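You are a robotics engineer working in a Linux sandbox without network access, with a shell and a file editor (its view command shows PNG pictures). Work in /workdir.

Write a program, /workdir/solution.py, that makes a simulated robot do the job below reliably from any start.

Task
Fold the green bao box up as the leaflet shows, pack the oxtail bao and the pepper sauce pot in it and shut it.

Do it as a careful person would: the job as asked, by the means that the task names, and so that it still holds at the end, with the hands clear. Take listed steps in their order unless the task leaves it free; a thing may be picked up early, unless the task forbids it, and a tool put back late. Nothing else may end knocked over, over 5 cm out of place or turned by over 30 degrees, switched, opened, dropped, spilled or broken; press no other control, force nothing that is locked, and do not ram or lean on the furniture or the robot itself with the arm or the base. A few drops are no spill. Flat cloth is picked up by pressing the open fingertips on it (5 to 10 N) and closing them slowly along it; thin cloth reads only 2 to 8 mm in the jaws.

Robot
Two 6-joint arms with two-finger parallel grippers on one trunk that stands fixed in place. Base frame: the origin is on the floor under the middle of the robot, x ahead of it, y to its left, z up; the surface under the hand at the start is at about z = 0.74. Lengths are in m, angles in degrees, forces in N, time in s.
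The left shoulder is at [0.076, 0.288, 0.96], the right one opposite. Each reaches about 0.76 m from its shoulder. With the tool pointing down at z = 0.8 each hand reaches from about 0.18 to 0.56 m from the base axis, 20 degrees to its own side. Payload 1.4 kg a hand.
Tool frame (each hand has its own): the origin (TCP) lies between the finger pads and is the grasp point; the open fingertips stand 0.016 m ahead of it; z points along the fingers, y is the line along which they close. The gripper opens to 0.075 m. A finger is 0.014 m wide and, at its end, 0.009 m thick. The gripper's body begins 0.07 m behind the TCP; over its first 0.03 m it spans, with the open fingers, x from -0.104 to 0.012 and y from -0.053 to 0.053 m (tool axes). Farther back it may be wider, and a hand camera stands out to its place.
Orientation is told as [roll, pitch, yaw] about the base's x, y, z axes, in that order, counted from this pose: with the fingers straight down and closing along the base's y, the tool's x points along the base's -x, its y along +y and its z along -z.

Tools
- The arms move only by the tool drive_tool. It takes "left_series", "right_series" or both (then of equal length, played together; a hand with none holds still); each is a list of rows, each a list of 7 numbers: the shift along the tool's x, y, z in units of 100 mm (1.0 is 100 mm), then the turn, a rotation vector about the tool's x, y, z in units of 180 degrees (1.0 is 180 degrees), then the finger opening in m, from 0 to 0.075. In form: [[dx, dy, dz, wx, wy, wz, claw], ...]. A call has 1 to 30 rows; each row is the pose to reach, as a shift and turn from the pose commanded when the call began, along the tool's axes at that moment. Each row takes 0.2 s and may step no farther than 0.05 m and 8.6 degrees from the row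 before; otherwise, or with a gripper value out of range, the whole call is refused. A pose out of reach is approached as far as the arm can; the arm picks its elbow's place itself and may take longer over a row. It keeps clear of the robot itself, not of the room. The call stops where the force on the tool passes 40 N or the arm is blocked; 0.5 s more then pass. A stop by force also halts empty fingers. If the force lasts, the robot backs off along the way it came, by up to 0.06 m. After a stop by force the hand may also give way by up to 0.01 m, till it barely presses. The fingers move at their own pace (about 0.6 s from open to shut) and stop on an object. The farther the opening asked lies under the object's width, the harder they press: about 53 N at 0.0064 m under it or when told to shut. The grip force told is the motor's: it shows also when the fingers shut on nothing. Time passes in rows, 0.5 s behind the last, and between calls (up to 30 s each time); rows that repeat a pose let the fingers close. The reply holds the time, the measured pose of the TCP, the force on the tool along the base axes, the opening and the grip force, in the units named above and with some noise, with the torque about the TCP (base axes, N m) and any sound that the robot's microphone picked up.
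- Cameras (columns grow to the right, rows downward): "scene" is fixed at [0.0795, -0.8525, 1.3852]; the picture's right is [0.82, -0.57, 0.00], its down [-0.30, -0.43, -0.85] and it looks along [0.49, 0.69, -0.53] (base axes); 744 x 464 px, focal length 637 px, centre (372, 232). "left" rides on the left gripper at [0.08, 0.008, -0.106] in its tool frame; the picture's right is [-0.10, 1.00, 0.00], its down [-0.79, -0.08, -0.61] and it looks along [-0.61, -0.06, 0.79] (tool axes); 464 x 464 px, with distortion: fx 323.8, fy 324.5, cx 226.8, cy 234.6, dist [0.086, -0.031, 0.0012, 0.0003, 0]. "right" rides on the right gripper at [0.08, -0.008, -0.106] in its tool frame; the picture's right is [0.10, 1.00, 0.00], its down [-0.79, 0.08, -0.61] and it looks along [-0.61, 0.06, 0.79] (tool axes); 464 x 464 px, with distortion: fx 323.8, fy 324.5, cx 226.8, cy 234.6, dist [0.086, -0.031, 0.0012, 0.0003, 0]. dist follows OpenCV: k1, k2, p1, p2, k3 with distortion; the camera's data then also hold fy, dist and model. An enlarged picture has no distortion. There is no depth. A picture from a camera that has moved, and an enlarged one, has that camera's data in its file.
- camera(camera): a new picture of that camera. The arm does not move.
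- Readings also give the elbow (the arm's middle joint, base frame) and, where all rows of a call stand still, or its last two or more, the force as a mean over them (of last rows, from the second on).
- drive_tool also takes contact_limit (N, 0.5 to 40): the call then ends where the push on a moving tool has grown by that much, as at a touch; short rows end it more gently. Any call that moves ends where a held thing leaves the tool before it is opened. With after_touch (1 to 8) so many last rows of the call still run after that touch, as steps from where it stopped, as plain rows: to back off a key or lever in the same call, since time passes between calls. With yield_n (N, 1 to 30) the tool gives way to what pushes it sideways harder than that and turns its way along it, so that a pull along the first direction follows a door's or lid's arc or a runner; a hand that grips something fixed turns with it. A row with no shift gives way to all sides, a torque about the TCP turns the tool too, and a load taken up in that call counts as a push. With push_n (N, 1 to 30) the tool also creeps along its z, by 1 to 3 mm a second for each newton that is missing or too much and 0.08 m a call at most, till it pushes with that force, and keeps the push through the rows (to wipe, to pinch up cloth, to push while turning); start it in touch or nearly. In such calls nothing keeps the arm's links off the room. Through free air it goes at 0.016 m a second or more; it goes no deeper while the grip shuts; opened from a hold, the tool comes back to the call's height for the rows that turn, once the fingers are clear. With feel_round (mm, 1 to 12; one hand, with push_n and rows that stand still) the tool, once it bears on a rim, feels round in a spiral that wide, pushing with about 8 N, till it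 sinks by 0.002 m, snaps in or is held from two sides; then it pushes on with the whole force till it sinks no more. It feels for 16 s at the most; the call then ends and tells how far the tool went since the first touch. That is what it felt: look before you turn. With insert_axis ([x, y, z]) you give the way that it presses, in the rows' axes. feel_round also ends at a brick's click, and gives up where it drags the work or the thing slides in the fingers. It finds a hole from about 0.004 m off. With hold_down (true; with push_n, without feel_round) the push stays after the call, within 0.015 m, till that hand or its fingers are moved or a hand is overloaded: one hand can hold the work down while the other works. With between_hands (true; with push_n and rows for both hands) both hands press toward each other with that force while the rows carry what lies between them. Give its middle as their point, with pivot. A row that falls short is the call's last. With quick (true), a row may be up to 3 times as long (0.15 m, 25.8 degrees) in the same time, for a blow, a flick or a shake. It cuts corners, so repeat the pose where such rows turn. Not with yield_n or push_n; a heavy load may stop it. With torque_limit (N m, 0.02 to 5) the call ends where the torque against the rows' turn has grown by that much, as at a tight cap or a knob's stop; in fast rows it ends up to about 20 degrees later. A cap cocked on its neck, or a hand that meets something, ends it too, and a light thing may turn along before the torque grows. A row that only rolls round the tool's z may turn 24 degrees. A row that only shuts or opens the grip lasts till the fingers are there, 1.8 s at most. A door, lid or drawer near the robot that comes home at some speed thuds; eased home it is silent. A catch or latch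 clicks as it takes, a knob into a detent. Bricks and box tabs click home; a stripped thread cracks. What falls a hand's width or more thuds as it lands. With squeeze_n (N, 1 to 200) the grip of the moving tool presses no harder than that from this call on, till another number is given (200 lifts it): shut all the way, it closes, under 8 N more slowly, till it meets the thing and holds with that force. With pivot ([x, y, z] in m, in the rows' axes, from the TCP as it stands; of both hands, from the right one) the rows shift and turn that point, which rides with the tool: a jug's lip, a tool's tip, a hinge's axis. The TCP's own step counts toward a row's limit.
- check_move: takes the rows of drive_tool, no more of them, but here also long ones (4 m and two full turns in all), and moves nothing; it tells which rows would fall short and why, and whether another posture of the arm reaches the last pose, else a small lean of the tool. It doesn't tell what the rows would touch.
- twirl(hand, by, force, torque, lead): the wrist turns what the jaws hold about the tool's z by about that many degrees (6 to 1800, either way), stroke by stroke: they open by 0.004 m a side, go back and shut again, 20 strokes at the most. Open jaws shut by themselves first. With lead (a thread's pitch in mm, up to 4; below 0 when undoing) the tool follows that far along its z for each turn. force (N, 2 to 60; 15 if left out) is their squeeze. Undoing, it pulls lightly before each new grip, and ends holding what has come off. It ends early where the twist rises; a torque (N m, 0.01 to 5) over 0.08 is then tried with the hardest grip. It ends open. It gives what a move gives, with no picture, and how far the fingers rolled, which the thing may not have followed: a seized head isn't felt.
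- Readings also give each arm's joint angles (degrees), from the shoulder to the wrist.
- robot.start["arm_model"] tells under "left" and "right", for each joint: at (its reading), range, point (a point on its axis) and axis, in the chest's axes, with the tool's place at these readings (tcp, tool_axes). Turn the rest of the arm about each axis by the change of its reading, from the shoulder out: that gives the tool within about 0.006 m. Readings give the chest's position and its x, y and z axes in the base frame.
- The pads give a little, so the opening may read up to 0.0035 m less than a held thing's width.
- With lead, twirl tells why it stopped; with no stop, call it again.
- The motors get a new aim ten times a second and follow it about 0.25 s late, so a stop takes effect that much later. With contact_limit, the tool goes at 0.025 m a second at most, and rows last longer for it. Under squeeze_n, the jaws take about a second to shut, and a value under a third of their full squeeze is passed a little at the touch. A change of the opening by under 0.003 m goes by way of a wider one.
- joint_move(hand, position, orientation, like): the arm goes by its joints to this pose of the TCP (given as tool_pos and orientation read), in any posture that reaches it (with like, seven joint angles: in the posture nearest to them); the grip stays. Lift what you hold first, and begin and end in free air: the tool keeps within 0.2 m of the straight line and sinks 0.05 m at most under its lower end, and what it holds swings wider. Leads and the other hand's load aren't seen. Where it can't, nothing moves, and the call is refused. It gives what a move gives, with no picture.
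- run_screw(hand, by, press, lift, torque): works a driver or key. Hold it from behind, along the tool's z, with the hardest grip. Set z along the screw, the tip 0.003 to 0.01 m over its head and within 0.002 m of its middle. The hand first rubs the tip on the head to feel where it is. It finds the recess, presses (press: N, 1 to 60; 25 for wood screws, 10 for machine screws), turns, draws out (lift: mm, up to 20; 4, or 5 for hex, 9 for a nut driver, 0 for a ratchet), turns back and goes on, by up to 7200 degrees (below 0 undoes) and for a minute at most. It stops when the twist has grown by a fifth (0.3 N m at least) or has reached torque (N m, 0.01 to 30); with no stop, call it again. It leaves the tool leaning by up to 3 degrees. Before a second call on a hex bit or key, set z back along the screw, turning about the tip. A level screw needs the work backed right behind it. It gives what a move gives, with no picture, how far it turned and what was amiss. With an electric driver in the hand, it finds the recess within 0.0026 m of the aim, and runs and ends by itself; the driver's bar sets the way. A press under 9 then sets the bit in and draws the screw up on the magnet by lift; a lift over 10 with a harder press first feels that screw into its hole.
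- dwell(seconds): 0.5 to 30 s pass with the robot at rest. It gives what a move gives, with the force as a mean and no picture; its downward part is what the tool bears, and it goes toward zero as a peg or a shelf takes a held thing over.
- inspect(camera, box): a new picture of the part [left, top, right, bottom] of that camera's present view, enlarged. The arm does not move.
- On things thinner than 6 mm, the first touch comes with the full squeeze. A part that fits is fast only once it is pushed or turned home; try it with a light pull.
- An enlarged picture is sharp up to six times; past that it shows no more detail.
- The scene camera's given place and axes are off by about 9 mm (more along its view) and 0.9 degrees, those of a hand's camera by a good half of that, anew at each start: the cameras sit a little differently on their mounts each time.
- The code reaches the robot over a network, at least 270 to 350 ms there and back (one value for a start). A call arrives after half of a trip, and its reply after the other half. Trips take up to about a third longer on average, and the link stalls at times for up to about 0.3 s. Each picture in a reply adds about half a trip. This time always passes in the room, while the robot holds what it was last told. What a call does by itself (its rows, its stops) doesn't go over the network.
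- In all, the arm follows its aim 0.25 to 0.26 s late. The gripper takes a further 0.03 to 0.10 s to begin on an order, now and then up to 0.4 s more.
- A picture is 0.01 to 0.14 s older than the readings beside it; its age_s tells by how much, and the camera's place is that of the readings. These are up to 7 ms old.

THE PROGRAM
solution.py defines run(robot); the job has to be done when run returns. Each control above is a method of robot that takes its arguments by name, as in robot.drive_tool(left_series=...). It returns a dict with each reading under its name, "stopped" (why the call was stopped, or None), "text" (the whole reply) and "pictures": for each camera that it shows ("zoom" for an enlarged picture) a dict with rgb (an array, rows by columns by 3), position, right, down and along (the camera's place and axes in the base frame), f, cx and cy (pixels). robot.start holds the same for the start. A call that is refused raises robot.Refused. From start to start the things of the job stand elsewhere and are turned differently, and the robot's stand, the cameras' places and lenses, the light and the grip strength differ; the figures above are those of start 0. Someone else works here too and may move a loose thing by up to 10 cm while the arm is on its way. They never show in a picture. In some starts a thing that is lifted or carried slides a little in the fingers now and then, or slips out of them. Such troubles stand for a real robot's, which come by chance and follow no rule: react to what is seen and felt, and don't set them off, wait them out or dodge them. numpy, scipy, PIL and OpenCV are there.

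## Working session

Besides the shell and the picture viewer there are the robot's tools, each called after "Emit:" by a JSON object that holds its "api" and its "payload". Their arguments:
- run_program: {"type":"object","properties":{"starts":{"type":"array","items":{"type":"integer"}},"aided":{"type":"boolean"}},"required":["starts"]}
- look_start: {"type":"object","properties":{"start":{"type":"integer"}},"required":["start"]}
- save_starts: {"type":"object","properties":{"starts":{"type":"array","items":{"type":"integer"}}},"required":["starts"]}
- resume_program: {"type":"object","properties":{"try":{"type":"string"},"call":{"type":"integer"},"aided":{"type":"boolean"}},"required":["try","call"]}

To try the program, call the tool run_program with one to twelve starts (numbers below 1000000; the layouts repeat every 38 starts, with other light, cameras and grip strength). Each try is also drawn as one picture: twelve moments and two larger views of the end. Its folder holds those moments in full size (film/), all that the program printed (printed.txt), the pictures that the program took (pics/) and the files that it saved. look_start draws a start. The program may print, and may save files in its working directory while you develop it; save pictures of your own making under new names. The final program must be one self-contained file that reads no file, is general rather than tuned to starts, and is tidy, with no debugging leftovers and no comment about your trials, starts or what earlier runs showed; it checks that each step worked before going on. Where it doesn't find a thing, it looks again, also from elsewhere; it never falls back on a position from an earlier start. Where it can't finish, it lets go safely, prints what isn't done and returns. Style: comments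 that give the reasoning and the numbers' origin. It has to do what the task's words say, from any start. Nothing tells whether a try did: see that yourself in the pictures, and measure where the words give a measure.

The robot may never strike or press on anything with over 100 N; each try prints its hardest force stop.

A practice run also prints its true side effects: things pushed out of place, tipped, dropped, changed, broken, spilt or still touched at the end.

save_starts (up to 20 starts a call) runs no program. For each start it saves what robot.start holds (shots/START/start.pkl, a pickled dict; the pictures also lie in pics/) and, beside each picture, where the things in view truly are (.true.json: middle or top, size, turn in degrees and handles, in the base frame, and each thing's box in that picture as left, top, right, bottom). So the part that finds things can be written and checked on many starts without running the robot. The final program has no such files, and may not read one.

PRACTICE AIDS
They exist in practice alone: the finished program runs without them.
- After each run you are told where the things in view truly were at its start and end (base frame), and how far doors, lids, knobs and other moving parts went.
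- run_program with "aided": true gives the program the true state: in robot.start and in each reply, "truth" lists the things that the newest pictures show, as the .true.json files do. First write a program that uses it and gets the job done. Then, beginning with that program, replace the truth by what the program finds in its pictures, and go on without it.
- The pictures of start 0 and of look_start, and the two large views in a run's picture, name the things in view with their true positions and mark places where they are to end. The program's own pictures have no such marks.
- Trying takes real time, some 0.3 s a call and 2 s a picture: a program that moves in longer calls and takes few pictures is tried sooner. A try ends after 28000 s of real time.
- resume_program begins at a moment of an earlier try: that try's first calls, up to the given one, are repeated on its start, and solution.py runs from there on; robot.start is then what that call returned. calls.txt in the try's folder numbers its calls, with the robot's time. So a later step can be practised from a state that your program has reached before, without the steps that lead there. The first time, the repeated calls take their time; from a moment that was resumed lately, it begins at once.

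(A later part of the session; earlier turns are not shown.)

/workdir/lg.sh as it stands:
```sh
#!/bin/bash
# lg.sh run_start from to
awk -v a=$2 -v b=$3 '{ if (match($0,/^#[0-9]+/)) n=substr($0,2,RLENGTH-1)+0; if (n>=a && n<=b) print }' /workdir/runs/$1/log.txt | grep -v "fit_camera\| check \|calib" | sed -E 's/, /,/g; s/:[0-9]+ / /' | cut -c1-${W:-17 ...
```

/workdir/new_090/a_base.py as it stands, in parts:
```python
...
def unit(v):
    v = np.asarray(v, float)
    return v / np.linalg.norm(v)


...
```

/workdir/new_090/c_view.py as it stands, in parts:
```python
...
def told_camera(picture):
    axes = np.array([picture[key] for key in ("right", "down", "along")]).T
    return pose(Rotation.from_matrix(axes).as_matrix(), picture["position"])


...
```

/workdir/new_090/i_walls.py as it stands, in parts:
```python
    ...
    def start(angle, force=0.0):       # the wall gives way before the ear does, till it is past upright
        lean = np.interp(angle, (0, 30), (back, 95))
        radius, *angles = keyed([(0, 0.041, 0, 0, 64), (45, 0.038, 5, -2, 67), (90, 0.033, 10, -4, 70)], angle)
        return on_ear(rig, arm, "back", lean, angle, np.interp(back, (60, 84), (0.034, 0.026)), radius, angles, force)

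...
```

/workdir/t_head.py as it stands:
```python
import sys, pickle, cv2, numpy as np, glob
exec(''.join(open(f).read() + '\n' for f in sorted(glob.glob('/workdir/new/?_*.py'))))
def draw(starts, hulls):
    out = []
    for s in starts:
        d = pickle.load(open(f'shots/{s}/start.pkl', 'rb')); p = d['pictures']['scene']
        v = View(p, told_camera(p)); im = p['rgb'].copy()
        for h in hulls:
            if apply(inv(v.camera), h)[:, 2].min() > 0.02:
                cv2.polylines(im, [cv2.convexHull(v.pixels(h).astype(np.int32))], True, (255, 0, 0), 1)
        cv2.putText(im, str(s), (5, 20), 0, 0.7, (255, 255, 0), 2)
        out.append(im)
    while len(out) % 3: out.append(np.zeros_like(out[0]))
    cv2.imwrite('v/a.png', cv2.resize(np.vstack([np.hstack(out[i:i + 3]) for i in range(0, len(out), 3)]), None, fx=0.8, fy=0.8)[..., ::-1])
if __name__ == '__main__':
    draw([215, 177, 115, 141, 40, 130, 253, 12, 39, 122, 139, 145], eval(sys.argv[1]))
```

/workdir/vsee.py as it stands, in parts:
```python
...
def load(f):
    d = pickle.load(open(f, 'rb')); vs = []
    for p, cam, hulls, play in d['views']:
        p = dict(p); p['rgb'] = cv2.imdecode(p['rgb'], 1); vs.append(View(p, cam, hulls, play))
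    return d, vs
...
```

View /workdir/v/a.png

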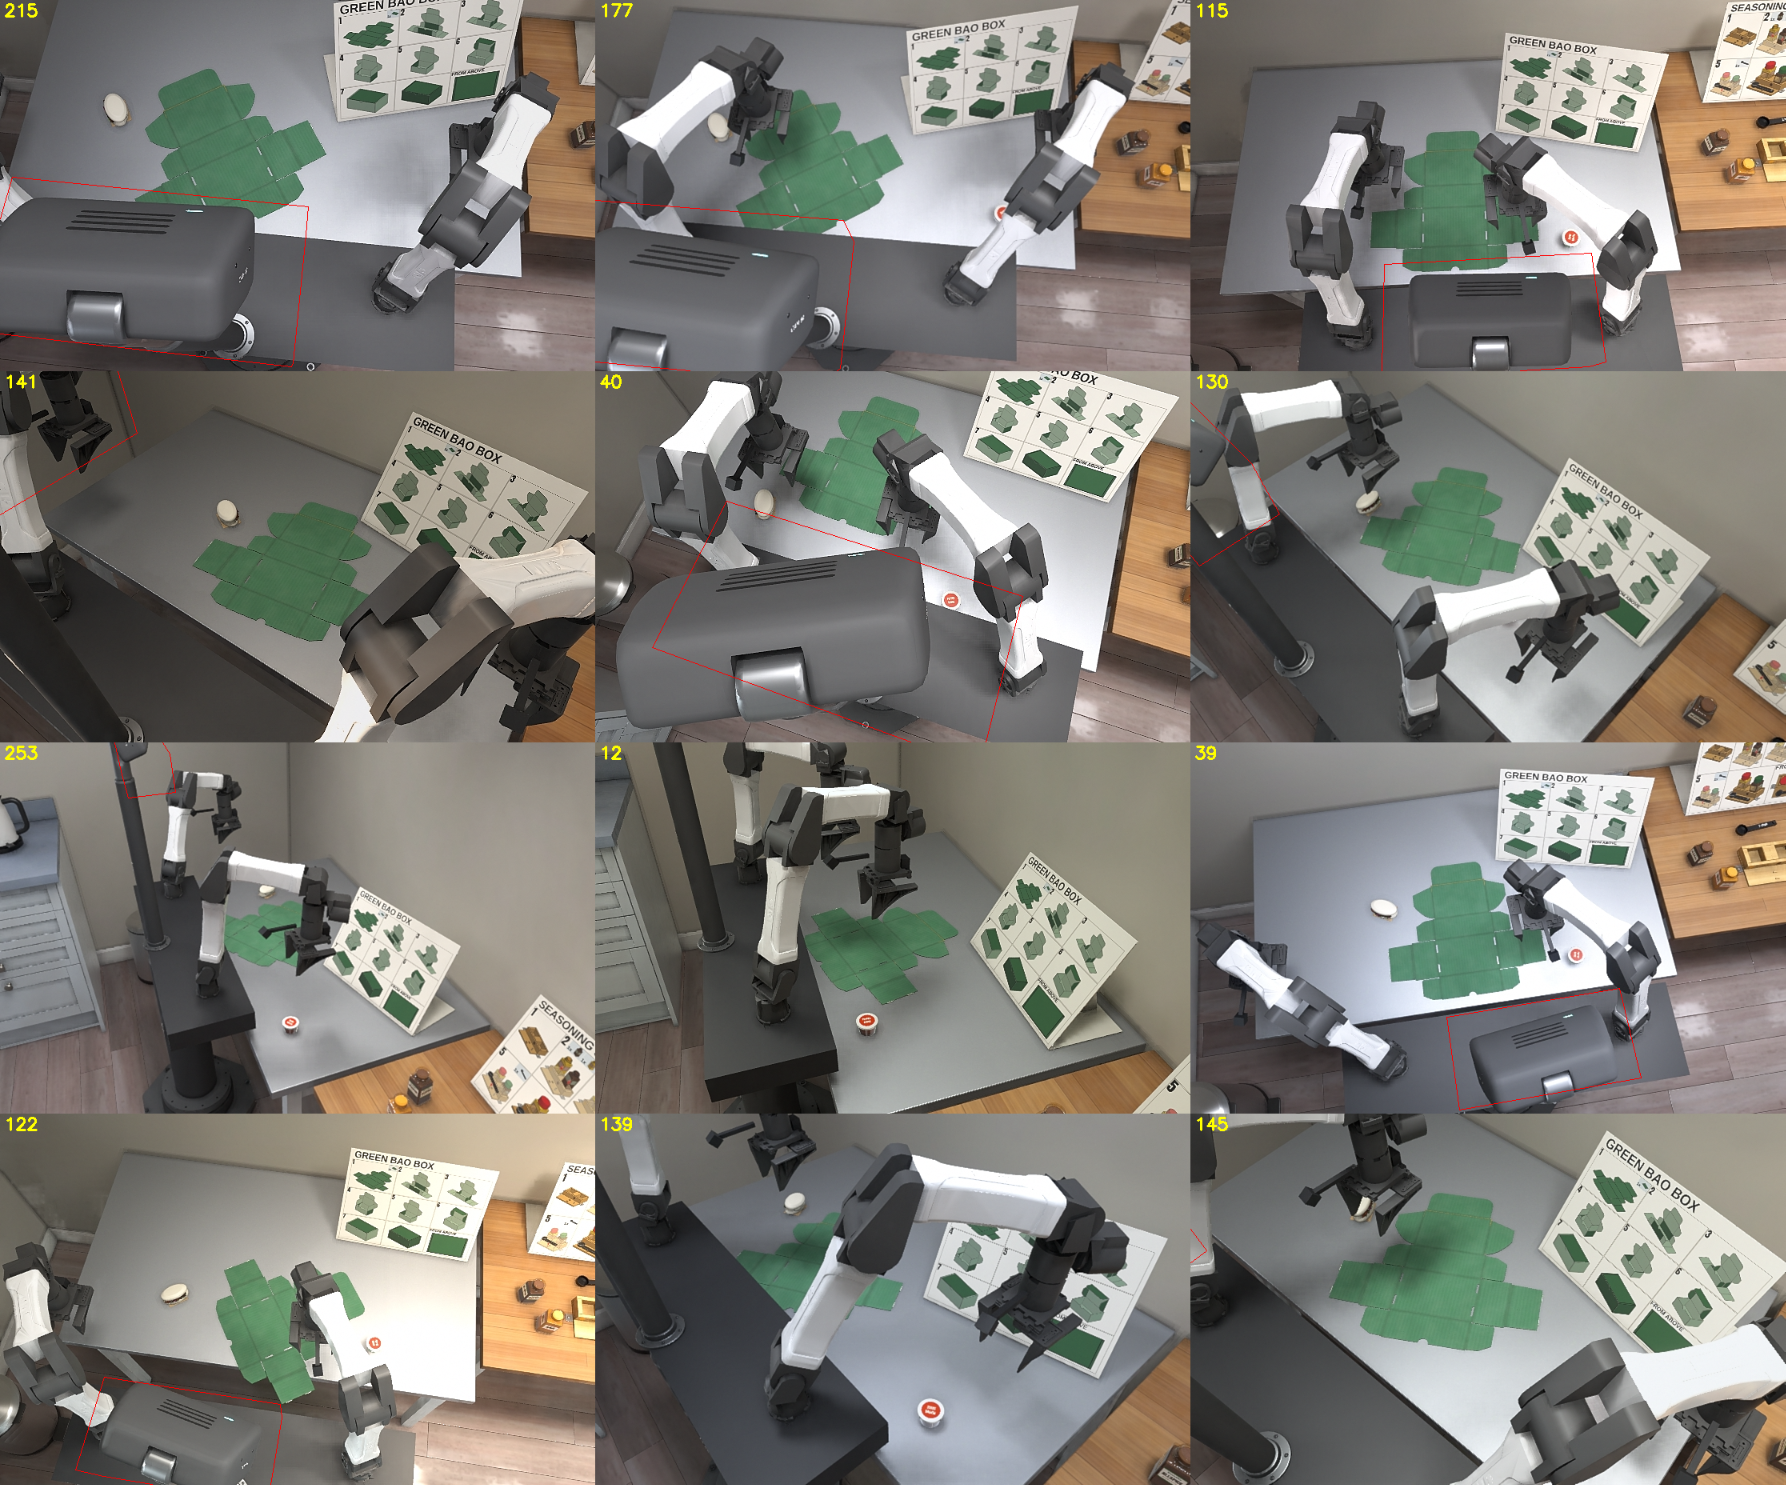

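```bash
cd /workdir; cat > t_tri.py <<'E'
from t_head import *
W, H = 744 * 0.8, 464 * 0.8
order = [215, 177, 115, 141, 40, 130, 253, 12, 39, 122, 139, 145]
def tri(pts):
    A = np.zeros((3, 3)); b = np.zeros(3)
    for x, y in pts:
        s = order[int(y // H) * 3 + int(x // W)]; u, v = (x % W) / 0.8, (y % H) / 0.8
        p = pickle.load(open(f'shots/{s}/start.pkl', 'rb'))['pictures']['scene']; T = told_camera(p)
        d = unit(T[:3, :3] @ [(u - p['cx']) / p['f'], (v - p['cy']) / p['f'], 1]); M = np.eye(3) - np.outer(d, d)
        A += M; b += M @ T[:3, 3]
    return np.round(np.linalg.solve(A, b), 3)
print('led', tri([(195, 211), (760, 255), (1530, 277), (1568, 1016), (229, 1419)]))
print('neck', tri([(95, 315), (638, 350), (1490, 352), (1558, 1086), (158, 1467)]))
print('plate front right top', tri([(255, 1013), (837, 1057), (889, 1425)]))
print('plate back right top', tri([(164, 1026), (706, 1078)]))
print('plate front right bottom', tri([(253, 1031), (836, 1085), (886, 1447)]))
E
python3 t_tri.py; python3 -c "
import pickle
d=pickle.load(open('shots/0/start.pkl','rb')); print(d['arm_model']['left']); print([k for k in d])"
```

```text
led [ 0.036 -0.046  1.495]
neck [-0.045  0.002  1.551]
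plate front right top [ 0.16  -0.447  0.864]
plate back right top [-0.08  -0.438  0.88 ]
plate front right bottom [ 0.153 -0.447  0.794]
{'at': [36.44, 25.3, 0.0, 79.99, 74.53, 90.24, 36.26], 'range': [[-148.0, 173.0], [-88.0, 118.0], [0.0, 0.0], [2.0, 175.0], [-88.0, 88.0], [2.0, 178.0], [-118.0, 118.0]], 'point': [[0.06, 0.3, -0.0409], [0.0761, 0.2881, 0.0], [0.0761, 0.2881, 0.0], [0.1668, 0.2211, 0.2387], [0.3697, 0.0713, 0.232], [0.4017, 0.0477, 0.1581], [0.3701, 0.0713, 0.1227]], 'axis': [[0.0, 0.0, -1.0], [0.594, 0.8045, 0.0], [0.0, 0.0, 0.0], [0.594, 0.8045, 0.0], [0.594, 0.8045, 0.0], [0.8045, -0.594, 0.0032], [-0.0051, -0.0015, 1.0]], 'slides': [False, False, False, False, False, False, False], 'tcp': [0.3268, 0.0716, -0.0086], 'tool_axes': [[-1.0, 0.0032, -0.0051], [0.0032, 1.0, 0.0015], [0.0051, 0.0015, -1.0]]}
['stopped', 'text', 'time', 'left_tool_pos', 'left_orientation', 'left_force', 'left_wrist_torque', 'left_grip_width', 'left_finger_force', 'left_joint angles', 'left_elbow', 'right_tool_pos', 'right_orientation', 'right_force', 'right_wrist_torque', 'right_grip_width', 'right_finger_force', 'right_joint angles', 'right_elbow', 'chest position', 'chest axes', 'pictures', 'arm_model']
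```

```bash
cd /workdir; python3 t_head.py "[corners((-0.06,0.05),(-0.1,0.1),(1.47,1.55)), corners((-0.09,0.16),(-0.45,0.45),(0.79,0.87))]"; ./lg.sh 092_start25 225 262 | cut -c1-200; cat new/i_walls.py
```

```text
#225 drag L [33,200,100] F [-3,1,-1] w0.0 R [-17,-211,101] F [-1,-1,0] w0.0 
#226 home L [0,217,171] F [0,-1,-1] w74.5 R [-16,-221,172] F [-2,0,1] w74.7 
==   see (400,3,1.5) back=79 li=1 lw=-1 rfe=-1 q86 | err 0.5 0.5
== overfold_front  t=492 real=744
#230 hold L [1,26,16] F [1,0,0] w44.5 back=79
#231 hold L [1,29,4] F [0,1,20] w44.3 
#232 hook R [-137,-33,91] F [0,-1,0] w0.1 
#233 hook R [-140,-34,10] F [0,1,0] w0.1 
#234 hook R [-140,-35,6] F [1,0,7] w0.1 
#235 hook R [-134,-36,6] F [0,0,1] w0.1  box(401,2,2.5)
==     hook stopped in row 9 (left hand): the force on the tool passed its limit at 40 N (the readings are from after the stop); the commanded pose is now the measured on
==   RETREAT Stopped('stopped in row 9 (left hand): the force on the tool passed its limit at 40 N (the readings are from after the s
#236 retreat L [-1,65,128] F [-1,1,-2] w59.6 
#237 retreat R [-126,-54,124] F [-1,-1,-2] w15.0 
#238 home L [-1,217,170] F [0,1,0] w74.6 R [-23,-222,172] F [-1,0,-1] w74.7 
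#239 home L [0,218,170] F [0,-1,0] w74.6 
#240 home R [-25,-222,169] F [-1,-1,-1] w74.7 
==   see (403,3,2.9)  q87 | err 0.7 0.3
== overfold_front  t=524 real=788
#244 hold L [-3,25,23] F [-1,-1,0] w44.6 
#245 hold L [0,32,4] F [-1,-1,18] w44.3 
#246 hook R [-134,-31,96] F [-3,-2,0] w0.2 
#247 hook R [-136,-33,9] F [0,0,0] w0.2 
#248 hook R [-137,-32,5] F [0,-3,8] w0.2 
#249 hook R [-126,-36,5] F [-6,-1,7] w0.2  box(404,3,3.9)
#250 hook R [-126,-36,17] F [-4,-1,-3] w0.2 front=9
#251 hook R [-89,-38,65] F [-5,-2,3] w0.2 front=66
#252 hook R [-138,-32,64] F [0,0,-1] w0.2 front=31
#253 raise_front R [-131,-71,92] F [2,2,-1] w0.2 
#254 raise_front L [1,23,138] F [-4,1,-1] w44.3 
#255 home L [1,218,170] F [-1,0,-1] w74.8 R [-31,-221,169] F [-1,-1,0] w74.2 
==   see (406,4,4.1) front=31 rfe=1 q87 | err 0.7 0.1
== overfold_front  t=557 real=835
#259 hold L [-2,198,17] F [-2,-1,1] w74.8 
#260 hold L [0,198,3] F [0,3,19] w74.7 
#261 overfold_front R [-138,-48,18] F [0,1,1] w0.0 
#262 overfold_front R [-30,-46,24] F [-5,-2,6] w0.0 front=145 lfe=-8 rfe=-8
# ---------------------------------------------------------------- front and back walls
# Points on panels are given where they lie on the flat blank.

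def hold(rig, arm, x, y, width, angles, high=0.1, firmly=20):
    """Press on the card with about half of the 40 N that stop a move; gives the way back up."""
    def aim(z, force=0):
        return touch(rig, arm, [x, y, z], -UP, angles, -force * UP, width)

    rig.settle({arm: [aim(high), aim(0.012)]}, squeeze_n=FULL)
    rig.move({arm: [aim(-0.003), aim(0.001, firmly)]}, step=0.01, hold=1)
    return [aim(0.001), aim(0.012), aim(high)]


def hook(rig, arm, hinge, out, length, top, angles, force):
    """Catch a flat flap's edge on a fingertip's corner and carry it up round its crease.

    `hinge` is a point of the crease and `out` the way from there to the edge. The finger lands on the
    table just beyond the edge and pushes toward the crease; the edge stays caught by that push.
    """
    out = np.array(out, float)

    def aim(angle, radius=length, z=0.0, push=0, down=0):
        along = out * np.cos(np.radians(angle)) + UP * np.sin(np.radians(angle))
        return touch(rig, arm, hinge + along * radius + UP * z, -out - UP, angles,
                     -unit(along + out) * push - UP * down)

    rig.move({arm: aim(0, length + 0.003, 0.09)})
    for beyond in length + np.array([0.003, 0.006, 0.002, 0.009]):
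        rig.settle({arm: [aim(0, beyond, 0.04), aim(0, beyond, 0.007)]}, squeeze_n=FULL)
        rig.move({arm: [aim(0, beyond, -0.001), aim(0, beyond, -0.001, 0, 4)]}, step=0.005, hold=1)
        rig.move({arm: aim(0, length, -0.001, force + 2, 4)}, step=0.008, hold=1)
        rig.move({arm: [aim(angle, push=force) for angle in (6, 12)]}, hold=1)
        if abs((apply(inv(rig.box) @ arm.pose, aim(0).at) - hinge) @ out - length) < 0.014:
            break
        rig.move({arm: pose(None, 0.02 * UP) @ arm.pose})       # it rode over the edge
    else:
        raise Stopped("the edge was not caught")
    rig.move({arm: [aim(angle, push=force) for angle in steps(12, top)[1:]]}, hold=1)
    rig.move({arm: [aim(top, length + 0.015), aim(top * 0.6, length + 0.025)]}, hold=1)


def crack_wing(rig):
    """Bend the lid's left wing up a little, so that it can be pinched."""
    up = hold(rig, rig.right, 0.108, -0.02, 0.0, (90, -33, 0))
    hook(rig, rig.left, np.array([0.18, 0.0825, 0]), (0, 1, 0), 0.0583, 50, (0, -5, -5), 4)
    rig.folds["left wing"] = 24
    rig.move({rig.left: touch(rig, rig.left, [0.15, 0.18, 0.1], -UP, (0, -5, 0)), rig.right: up})


def raise_back(rig):
    """Lift lid and back wall by the wing, then bend the wing flat again: the sides need its room."""
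    if rig.folds["back"] < 35 and rig.folds["left wing"] < 15:
        return crack_wing(rig)
    arm, back, wing, lid = rig.left, rig.folds["back"], rig.folds["left wing"], rig.folds["lid"]

    def aim(back, wing, grip=None, out=0.048, twist=None, low=0.0):
        frame = panel_frames({"back": back, "lid": lid, "left wing": wing})["left wing"]
        if twist is None:          # keeps the wrist within its range as the lid comes up
            twist = np.interp(back, (0, 30, 60, 90, 115), (0, 5, 22, 42, 50))
        return Aim(rig.box @ frame @ pose(hand_axes(arm, twist, 0, 90), (0.186, 0.0825 + out, -low)), grip)

    up = hold(rig, rig.right, -0.04, -0.06, 0.0, (90, -38, -20))
    steep = max(wing + 3, 31)                         # any flatter, the gripper's body meets the table
    low = 0.05 * np.sin(np.radians(steep - wing))     # puts the wing's edge midway between the fingertips
    rig.settle({arm: [aim(back, steep + 14, 0.024, 0.11), aim(back, steep, 0.024, 0.09, low=low)]})
    rig.move({arm: [aim(back, steep, out=0.068, low=low), aim(back, steep, 0.018)]}, step=0.012)
    rig.move({arm: aim(back, steep, 0.0)}, hold=5, squeeze_n=35)
    check_pinch(arm)
    for key in ((30, 30), (60, 28), (90, 25), (115, 25)):
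        if key[0] > back:
            rig.move({arm: aim(*key)}, step=0.015, hold=1)
    for *key, twist in ((90, 10, 48), (88, -15, 48), (86, -38, 48), (80, -6, 40), (60, 0, 28)):
        rig.move({arm: aim(*key, twist=twist)}, step=0.015, hold=1)
    rig.move({arm: aim(60, 0, 0.03, twist=28)}, hold=2, squeeze_n=FULL)
    rig.move({arm: aim(60, 5, out=0.1, twist=28)})
    rig.folds.update({"back": 50, "left wing": -3})
    rig.move({rig.right: up})


# The back wall's angle -> the finger's distance from the crease, and the hand's angles.
BACK_KEYS = [(45, 0.085, 0, 0, 76), (65, 0.065, 10, 20, 62), (85, 0.058, 20, 15, 60),
             (100, 0.055, 25, 5, 60), (120, 0.052, 28, -5, 55), (145, 0.052, 25, -20, 45)]


def overfold_back(rig):
    """Push the back wall over until its ears meet the flaps; it then stays at about 84 degrees."""
    arm = rig.left

    def aim(angle, y=0.066, force=0.0):
        radius, *angles = keyed(BACK_KEYS, angle)
        return press(rig, arm, {"back": angle}, "back", (0.056 + radius, y), angles, force)

    first = min(rig.folds["back"], 75) - 10
    rig.move({arm: moved(rig, arm, aim(first, 0.175), 0.03, 0.03, 0)})
    up = hold(rig, rig.right, 0.0, -0.195, OPEN, (90, -40, 0), firmly=25)
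    rig.settle({arm: aim(first, 0.175)})
    rig.move({arm: aim(first)})
    rig.move({arm: [aim(a, force=np.interp(a, (100, 152), (1, 7))) for a in steps(first, 152)]}, hold=25)
    rig.move({arm: [aim(angle) for angle in steps(152, 68)]})
    rig.folds["back"] = 84
    rig.move({arm: aim(68, 0.19), rig.right: up})


def raise_front(rig):
    up = hold(rig, rig.left, -0.010, 0.03, 0.045, (90, -42, -4), 0.13)
    hook(rig, rig.right, np.array([-0.056, -0.04, 0]), (-1, 0, 0), 0.0663, 70, (90, -22, 6), 6)
    rig.folds["front"] = 38
    rig.move({rig.right: touch(rig, rig.right, [-0.125, -0.08, 0.09], -UP, (90, -22, 0))})
    rig.move({rig.left: up})


def overfold_front(rig):
    """As the back wall. The holder stands on the side flap, since the wall comes down over the floor."""
    if rig.folds["front"] < 24:
        return raise_front(rig)
    arm = rig.right

    def aim(angle, force=0.0):
        angles = (90, -15, np.interp(angle, (15, 60, 150), (-15, -12, -8)))
        return press(rig, arm, {"front": angle}, "front", (-0.106, -0.04), angles, force)

    first = min(rig.folds["front"], 70) - 12
    up = hold(rig, rig.left, 0.0, 0.2, OPEN, (90, -38, 0), 0.13)
    rig.settle({arm: [touch(rig, arm, [-0.127, -0.05, z], [1, 0, 0], (90, -20, -5)) for z in (0.1, 0.02)]})
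    rig.move({arm: [aim(a, np.interp(a, (100, 150), (1, 6))) for a in steps(first, 150)]}, hold=25)
    rig.move({arm: [aim(angle) for angle in steps(150, 68)]})
    rig.folds["front"] = 85
    rig.move({arm: touch(rig, arm, [-0.1, -0.06, 0.12], -UP, (90, -15, 0)), rig.left: up})


# ---------------------------------------------------------------- ears

def on_ear(rig, arm, wall, lean, angle, height, radius, angles, force, **more):
    name = f"{arm.side} {wall} ear"
    point = ((0.056 + height) * (1 if wall == "back" else -1), arm.sign * (0.0886 + radius))
    return press(rig, arm, {wall: lean, name: angle}, name, point, angles, force, **more)


def fold_back_ear(rig, arm):
    """No one posture follows the ear all the way: a level hand starts it, a leaning one finishes it."""
    name, back = arm.side + " back ear", rig.folds["back"]

    def start(angle, force=0.0):       # the wall gives way before the ear does, till it is past upright
        lean = np.interp(angle, (0, 30), (back, 95))
        radius, *angles = keyed([(0, 0.041, 0, 0, 64), (45, 0.038, 5, -2, 67), (90, 0.033, 10, -4, 70)], angle)
        return on_ear(rig, arm, "back", lean, angle, np.interp(back, (60, 84), (0.034, 0.026)), radius, angles, force)

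    def finish(angle, force=0.0):
        angles = keyed([(45, 90, -38, -18, 14), (110, 90, -36, -14, 10), (160, 90, -28, -20, 10)], angle)
        lean = np.interp(angle, (105, 160), (back, min(back, 62)))      # nothing holds the wall; it yields
        height = np.interp(angle, (60, 130), (0.034, 0.028))
        return on_ear(rig, arm, "back", lean, angle, height, 0.036, angles, force)

    if rig.folds[name] < 42:
        rig.settle({arm: [moved(rig, arm, start(-16), 0, 0.07, 0.03), moved(rig, arm, start(-16), 0, 0.035, 0)]})
        rig.move({arm: start(-16)})
        rig.move({arm: [start(angle, 1.2) for angle in steps(-16, 88, 12)]}, hold=1)
        rig.folds[name] = 50
        rig.move({arm: [start(70), moved(rig, arm, start(45), 0, 0.02, 0),
                        moved(rig, arm, start(45), -0.01, 0.07, 0.03)]})
    rig.settle({arm: [moved(rig, arm, finish(25), -0.02, 0.06, 0.03), moved(rig, arm, finish(25), 0, 0.02, 0)]})
    for first, last in ((25, 110), (110, 160)):
        rig.move({arm: [finish(angle, 0.5) for angle in steps(first, last, 12)]}, hold=2)
    rig.move({arm: [finish(angle) for angle in steps(160, 70, 15)] + [moved(rig, arm, finish(70), -0.01, 0.05, 0.02)]})
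    rig.folds.update({name: 88, "back": min(back, 62)})


def fold_front_ear(rig, arm):
    """The far finger sweeps the ear in; closing the hand takes it on toward the wall."""
    def aim(angle, force=0.0):
        width = np.interp(angle, (30, 75, 110, 145, 163), (0.0, 0.055, 0.050, 0.027, 0.012))
        return on_ear(rig, arm, "front", rig.folds["front"], angle, 0.032, np.interp(angle, (40, 90), (0.040, 0.033)),
                      (90, -48, 0), force, width=width, finger=arm.sign)

    rig.settle({arm: [moved(rig, arm, aim(-18), 0.02, 0.06, 0.05), moved(rig, arm, aim(-18), 0, 0.04, 0)]})
    rig.move({arm: aim(-18)})
    for first, last in ((-18, 110), (110, 163)):
        rig.move({arm: [aim(angle, 0.5) for angle in steps(first, last, 12)]}, hold=2)
    rig.move({arm: [aim(angle) for angle in steps(163, 80, 15)] + [moved(rig, arm, aim(80), 0, 0.05, 0.04)]})
    rig.folds[arm.side + " front ear"] = 89


EAR_IN = 82        # an ear that stands out farther jams the side wall


def fold_ears(rig, arm):
    """Both ears of one side, the back one first, while the other hand holds the box by its front wall."""
    holder = rig.other(arm)
    grip_front(rig, holder, 18)
    see(rig)
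    for wall, fold in (("back", fold_back_ear), ("front", fold_front_ear)):
        for _ in range(2):
            if rig.folds[f"{arm.side} {wall} ear"] < EAR_IN:
                fold(rig, arm)
                home(rig, arm)
                see(rig)
    rig.move({holder: on_front_wall(rig, holder, 93, 0.0, 0, 8)}, hold=2)      # leaves the wall upright
    rig.folds["front"] = 85
    release_front(rig, holder, 90)
```

View /workdir/v/a.png

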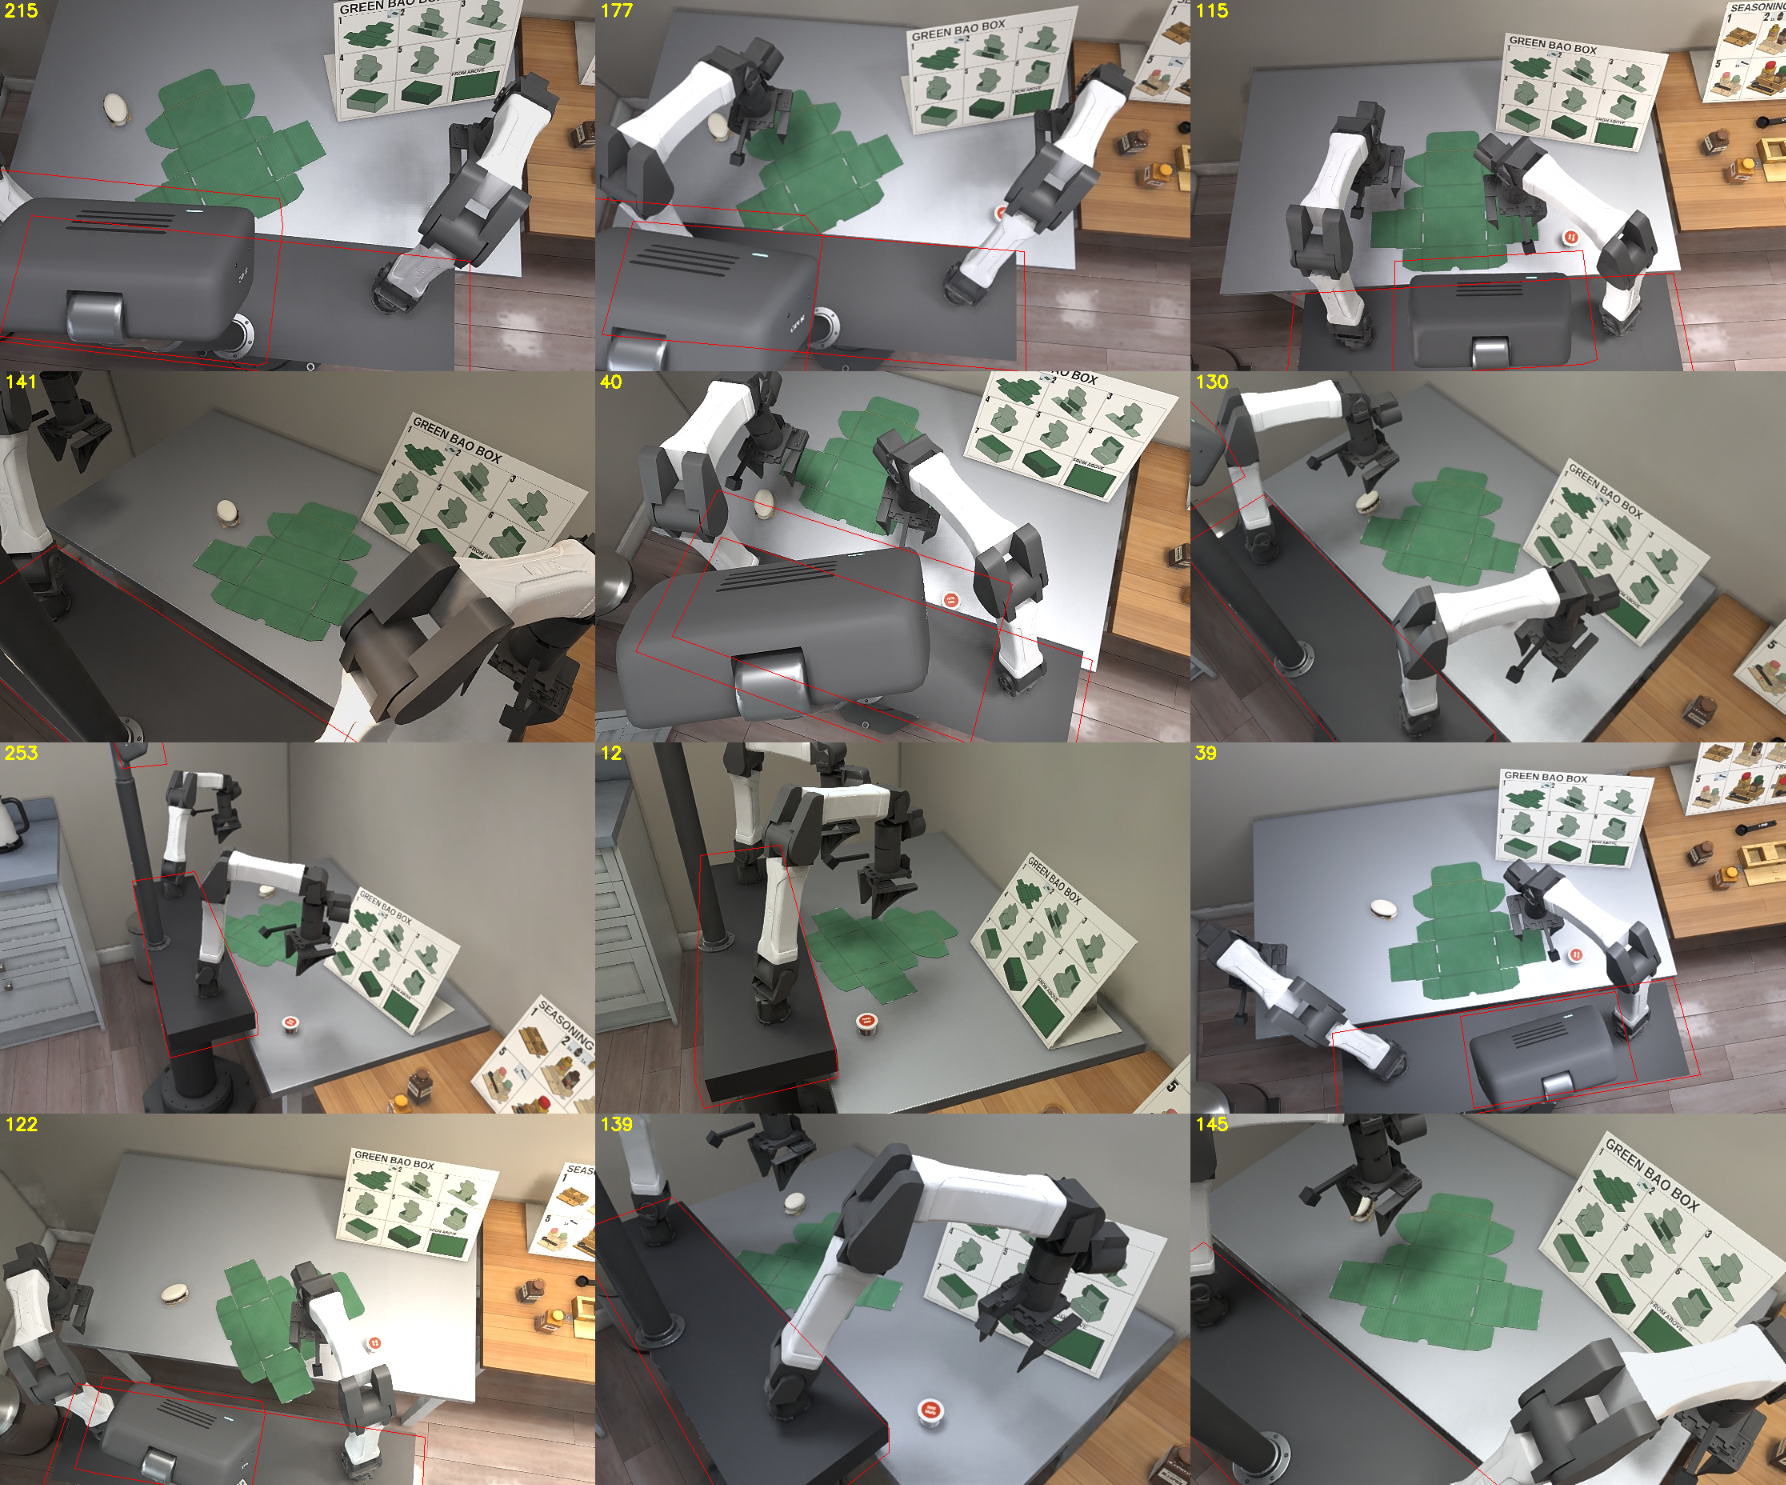

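```bash
cd /workdir; cp -r new new_092; cat ed.py; cat new/k_items.py | sed -n 1,400p; grep -n "hulls" new/*.py
```

```text
def sub(f,a,b):
    import glob
    f=glob.glob('/workdir/new/'+f+'_*.py')[0] if len(f)==1 else '/workdir/'+f
    s=open(f).read(); assert s.count(a)==1,(f,a,s.count(a)); open(f,'w').write(s.replace(a,b))
def between(f,a,b,new):
    import glob
    f=glob.glob('/workdir/new/'+f+'_*.py')[0] if len(f)==1 else '/workdir/'+f
    s=open(f).read(); i=s.index(a); j=s.index(b,i+1) if b else len(s); open(f,'w').write(s[:i]+new+s[j:])
# ---------------------------------------------------------------- the bao and the pot

class Item:
    """A thing to be packed. It is known by the oval at its top: half axes, height and the tint inside."""

    def __init__(self, name, arm, width, half_axes, height, tint, sure, parking, berth):
        self.name, self.arm, self.width = name, arm, width
        self.half_axes, self.height, self.tint = half_axes, height, np.array(tint, np.float32)
        self.round = half_axes[0] == half_axes[1]
        self.sure = sure                          # a share of the oval that nothing else on the table reaches
        self.parking = np.r_[parking, TABLE]      # clear of all that card and hands sweep
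        self.berth = np.r_[berth, 0]              # its place in the box
        self.place = None
        self.missed = []                          # places at which a close look did not find it


def things_to_pack(rig):
    """The bao is known by its upper bun, the pot by the red disc on its lid."""
    return [Item("bao", rig.left, 0.053, (0.039, 0.023), 0.032, (0.7, 0.3, -1), 0.48, (0.40, 0.50), (0.004, 0.031)),
            Item("sauce pot", rig.right, 0.050, (0.018, 0.018), 0.033, (1, -0.5, -0.5), 0.7,
                 (0.37, -0.41), (0.004, -0.046))]


def sight(view, item, middle, reach, doubt=0.8):
    """Look for an item round a point. Where it is expected, a share `doubt` of a sure sighting will do."""
    place, share = find_item(view, item, middle[:2] - reach, middle[:2] + reach)
    item.place = place if share > doubt * item.sure else None
    return item.place is not None


def views_of_side(rig, arm):
    """The scene camera's view and the hand's, with the hand in one place after another."""
    for y, yaw in ((0.36, 0), (0.3, -60), (0.16, 0), (0.36, 110)):
        yield rig.look_down()
        rig.swing({arm: lookout(arm, y, yaw)})
        yield rig.look(arm)


def look_for(rig, item):
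    """Find an item on its hand's side of the table: the first sure sighting, or else the best of all."""
    middle, reach = np.array([0.43, item.arm.sign * 0.27]), np.array([0.34, 0.36])
    item.place, best = None, 0.75 * item.sure
    for view in views_of_side(rig, item.arm):
        place, share = find_item(view, item, middle - reach, middle + reach)
        share *= 0.8 ** sum(np.linalg.norm(place[:3, 3] - point) < 0.03 for point in item.missed)
        if share > best:
            item.place, best = place, share
        if best > item.sure:
            break
    if item.place is None:
        raise Stopped(f"the {item.name} was not found")


def over(item, point, angles, height, grip=None):
    height += 0.03 * abs(np.sin(np.radians(angles[2])))       # a rolled hand has one finger lower
    return Aim(hand_at(item.arm, np.r_[point[:2], TABLE + height], angles), grip)


def eyeing(item, point, angles, height):
    """Drawn back along its fingers to a height, the hand has all of the item in its picture."""
    T = over(item, point, angles, 0.03).target
    return pose(None, T[:3, 2] / T[2, 2] * (height - 0.03)) @ T


def room(poses):
    """How far the hand stays off the trunk, which fills x under 0.16 up to 0.17 to each side."""
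    P = np.vstack([apply(T, np.vstack(HAND)) for T in poses])
    return np.maximum(P[:, 0] - 0.16, np.abs(P[:, 1]) - 0.17).min()


def caught(points, poses):
    """How many of these points the open hand would touch at these poses."""
    fingers = [corners((-0.02, HALF), (s * OPEN / 2, s * (OPEN / 2 + THICK)), (-0.058, TIP)) for s in (1, -1)]
    P = np.vstack([apply(inv(T), points) for T in poses])
    return sum(((P > part.min(0) - 0.005) & (P < part.max(0) + 0.005)).all(1).sum() for part in HAND + fingers)


def grasp_angles(rig, item, goal, ends, like=None):
    """The hand's angles at the item and at its goal: across the item, in reach, clear and leaning little.

    `ends` gives the angles that it may have at the goal, from its pitch and roll at the item.
    Angles once chosen (`like`) are kept as far as possible.
    """
    arm, point = item.arm, item.place[:3, 3]
    across = range(-90, 91, 30) if item.round else (-arm.sign * heading(item.place)) % 180 - np.array([0, 180])
    rims = Shape(to_state(rig.box, rig.folds)).point
    walls, options = rims[rims[:, 2] > TABLE + 0.02], []
    for start in product(across, range(-42, 31, 12), (0, -12, 12, 18)):
        yaw, pitch, roll = start
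        poses = [eyeing(item, point, start, 0.12), over(item, point, start, 0.01).target]
        clear = room(poses)
        cost = abs(pitch + 18) + roll ** 2 / 6 + 10 * caught(walls, poses) + (
            3000 * max(0.012 - clear, 0) if like is None else 2 * np.abs(np.subtract(start, like)).sum())
        if clear > -0.008:
            options += [(cost + 0.1 * abs(yaw - end[0]), poses, start, end) for end in ends(pitch, roll)]
    for _, poses, start, end in sorted(options, key=lambda option: option[0]):
        poses = poses + [over(item, goal, end, height).target for height in (0.1, 0.01)]
        if all(arm.margin(T) > 6 for T in poses) and rig.reaches(arm, poses):
            return start, end
    raise Stopped(f"the {item.name} is out of reach")


def check_held(item):
    if abs(item.arm.width - item.width) > 0.009:
        raise Stopped(f"the {item.name} is not in the fingers")


def pick_up(rig, item, goal, ends):
    """Close in on an item, as long as it stays put, and lift it a little; gives the hand's angles at the goal."""
    arm, start, height = item.arm, None, 0.12
    for _ in range(7):
        point = item.place[:3, 3]
        start, end = grasp_angles(rig, item, goal, ends, start)
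        rig.swing({arm: eyeing(item, point, start, height)})
        if not sight(rig.look(arm), item, point, 0.15):
            item.missed.append(point)
            raise Stopped("the item is no longer there")
        stayed = np.linalg.norm(item.place[:3, 3] - point) < 0.008
        if stayed and height < 0.06:
            break
        height = 0.055 if stayed and height < 0.1 else 0.08       # the bao is 0.042 high
    point = item.place[:3, 3]
    rig.move({arm: [over(item, point, start, 0.05), over(item, point, start, 0.010)]}, step=0.015, hold=1)
    rig.move({arm: over(item, point, start, 0.010, 0.0)}, hold=9, squeeze_n=10)      # both are soft and light
    check_held(item)
    rig.move({arm: over(item, point, start, 0.028)}, step=0.012, carrying=True)
    check_held(item)
    return end


def put_down(rig, item, point, angles, width, height=0.010):
    arm = item.arm
    check_held(item)
    rig.move({arm: over(item, point, angles, height)}, step=0.012, hold=1, carrying=True)
    rig.move({arm: over(item, point, angles, height, width)}, hold=3, squeeze_n=FULL)
    rig.move({arm: over(item, point, angles, 0.11)})


def park(rig, item):
    """Carry an item, just over the table, out of the way of the folding."""
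    arm = item.arm
    for _ in range(6):
        try:
            look_for(rig, item)
            if np.linalg.norm(item.place[:3, 3] - item.parking) > 0.025:
                angles = pick_up(rig, item, item.parking, lambda *lean: [(yaw, *lean) for yaw in (60, 30, 0)])
                rig.move({arm: over(item, item.parking, angles, 0.028)}, step=0.02, carrying=True)
                put_down(rig, item, item.parking, angles, OPEN)
                rig.move({arm: eyeing(item, item.parking, angles, 0.11)}, hold=1)
                if not sight(rig.look(arm), item, item.parking, 0.06):
                    raise Stopped("the item is not where it was put")
            return home(rig, arm)
        except Stopped:
            retreat(rig)
    raise Failure(f"the {item.name} could not be moved out of the way")


def is_packed(rig, item):
    """Look into the box from the item's side."""
    arm, berth = item.arm, apply(rig.box, item.berth)
    rig.settle({arm: over(item, berth, (90 - arm.sign * heading(rig.box), -5, -8), 0.14, OPEN)})
    there = sight(rig.look(arm), item, rig.box[:3, 3], 0.13, 1)
    home(rig, arm)
    return there and (np.abs(apply(inv(rig.box), item.place[:3, 3])[:2]) < (0.04, 0.068)).all()


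def pack(rig, item):
    """Carry an item low up to the box, then over the side wall and down."""
    arm = item.arm

    def into_box(pitch, _):       # steep enough to pass the side wall, and rolled off the lid
        return [(90 - arm.sign * heading(rig.box), np.clip(pitch, -24, 0), -9)]

    for _ in range(6):
        try:
            if item.place is None:
                look_for(rig, item)
            berth, edge = apply(rig.box, [item.berth, (-0.012, arm.sign * 0.2, 0)])
            angles = pick_up(rig, item, berth, into_box)
            rig.move({arm: [over(item, edge, angles, 0.028), over(item, edge, angles, 0.098)]},
                     step=0.025, carrying=True)
            rig.settle({arm: over(item, berth, angles, 0.098)}, step=0.025, carrying=True)
            put_down(rig, item, berth, angles, item.width + 0.008, 0.012)
            if is_packed(rig, item):
                return
        except Stopped:
            retreat(rig)
        see(rig)
        if is_packed(rig, item):
            return
        item.place = None
    raise Failure(f"the {item.name} is not packed")
new/c_view.py:21:    def __init__(self, picture, camera, hulls=(), play=0.005):
new/c_view.py:35:        for hull in hulls:
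new/d_arm.py:125:    def hulls(self):
new/d_arm.py:240:    def hulls(self):
new/d_arm.py:241:        return self.left.hulls() + self.right.hulls()
new/d_arm.py:247:        return View(picture, arm.pose @ arm.mount, self.hulls(), play)
new/d_arm.py:260:        return View(picture, self.scene_fix @ told_camera(picture), self.hulls(), 0.0007)
```

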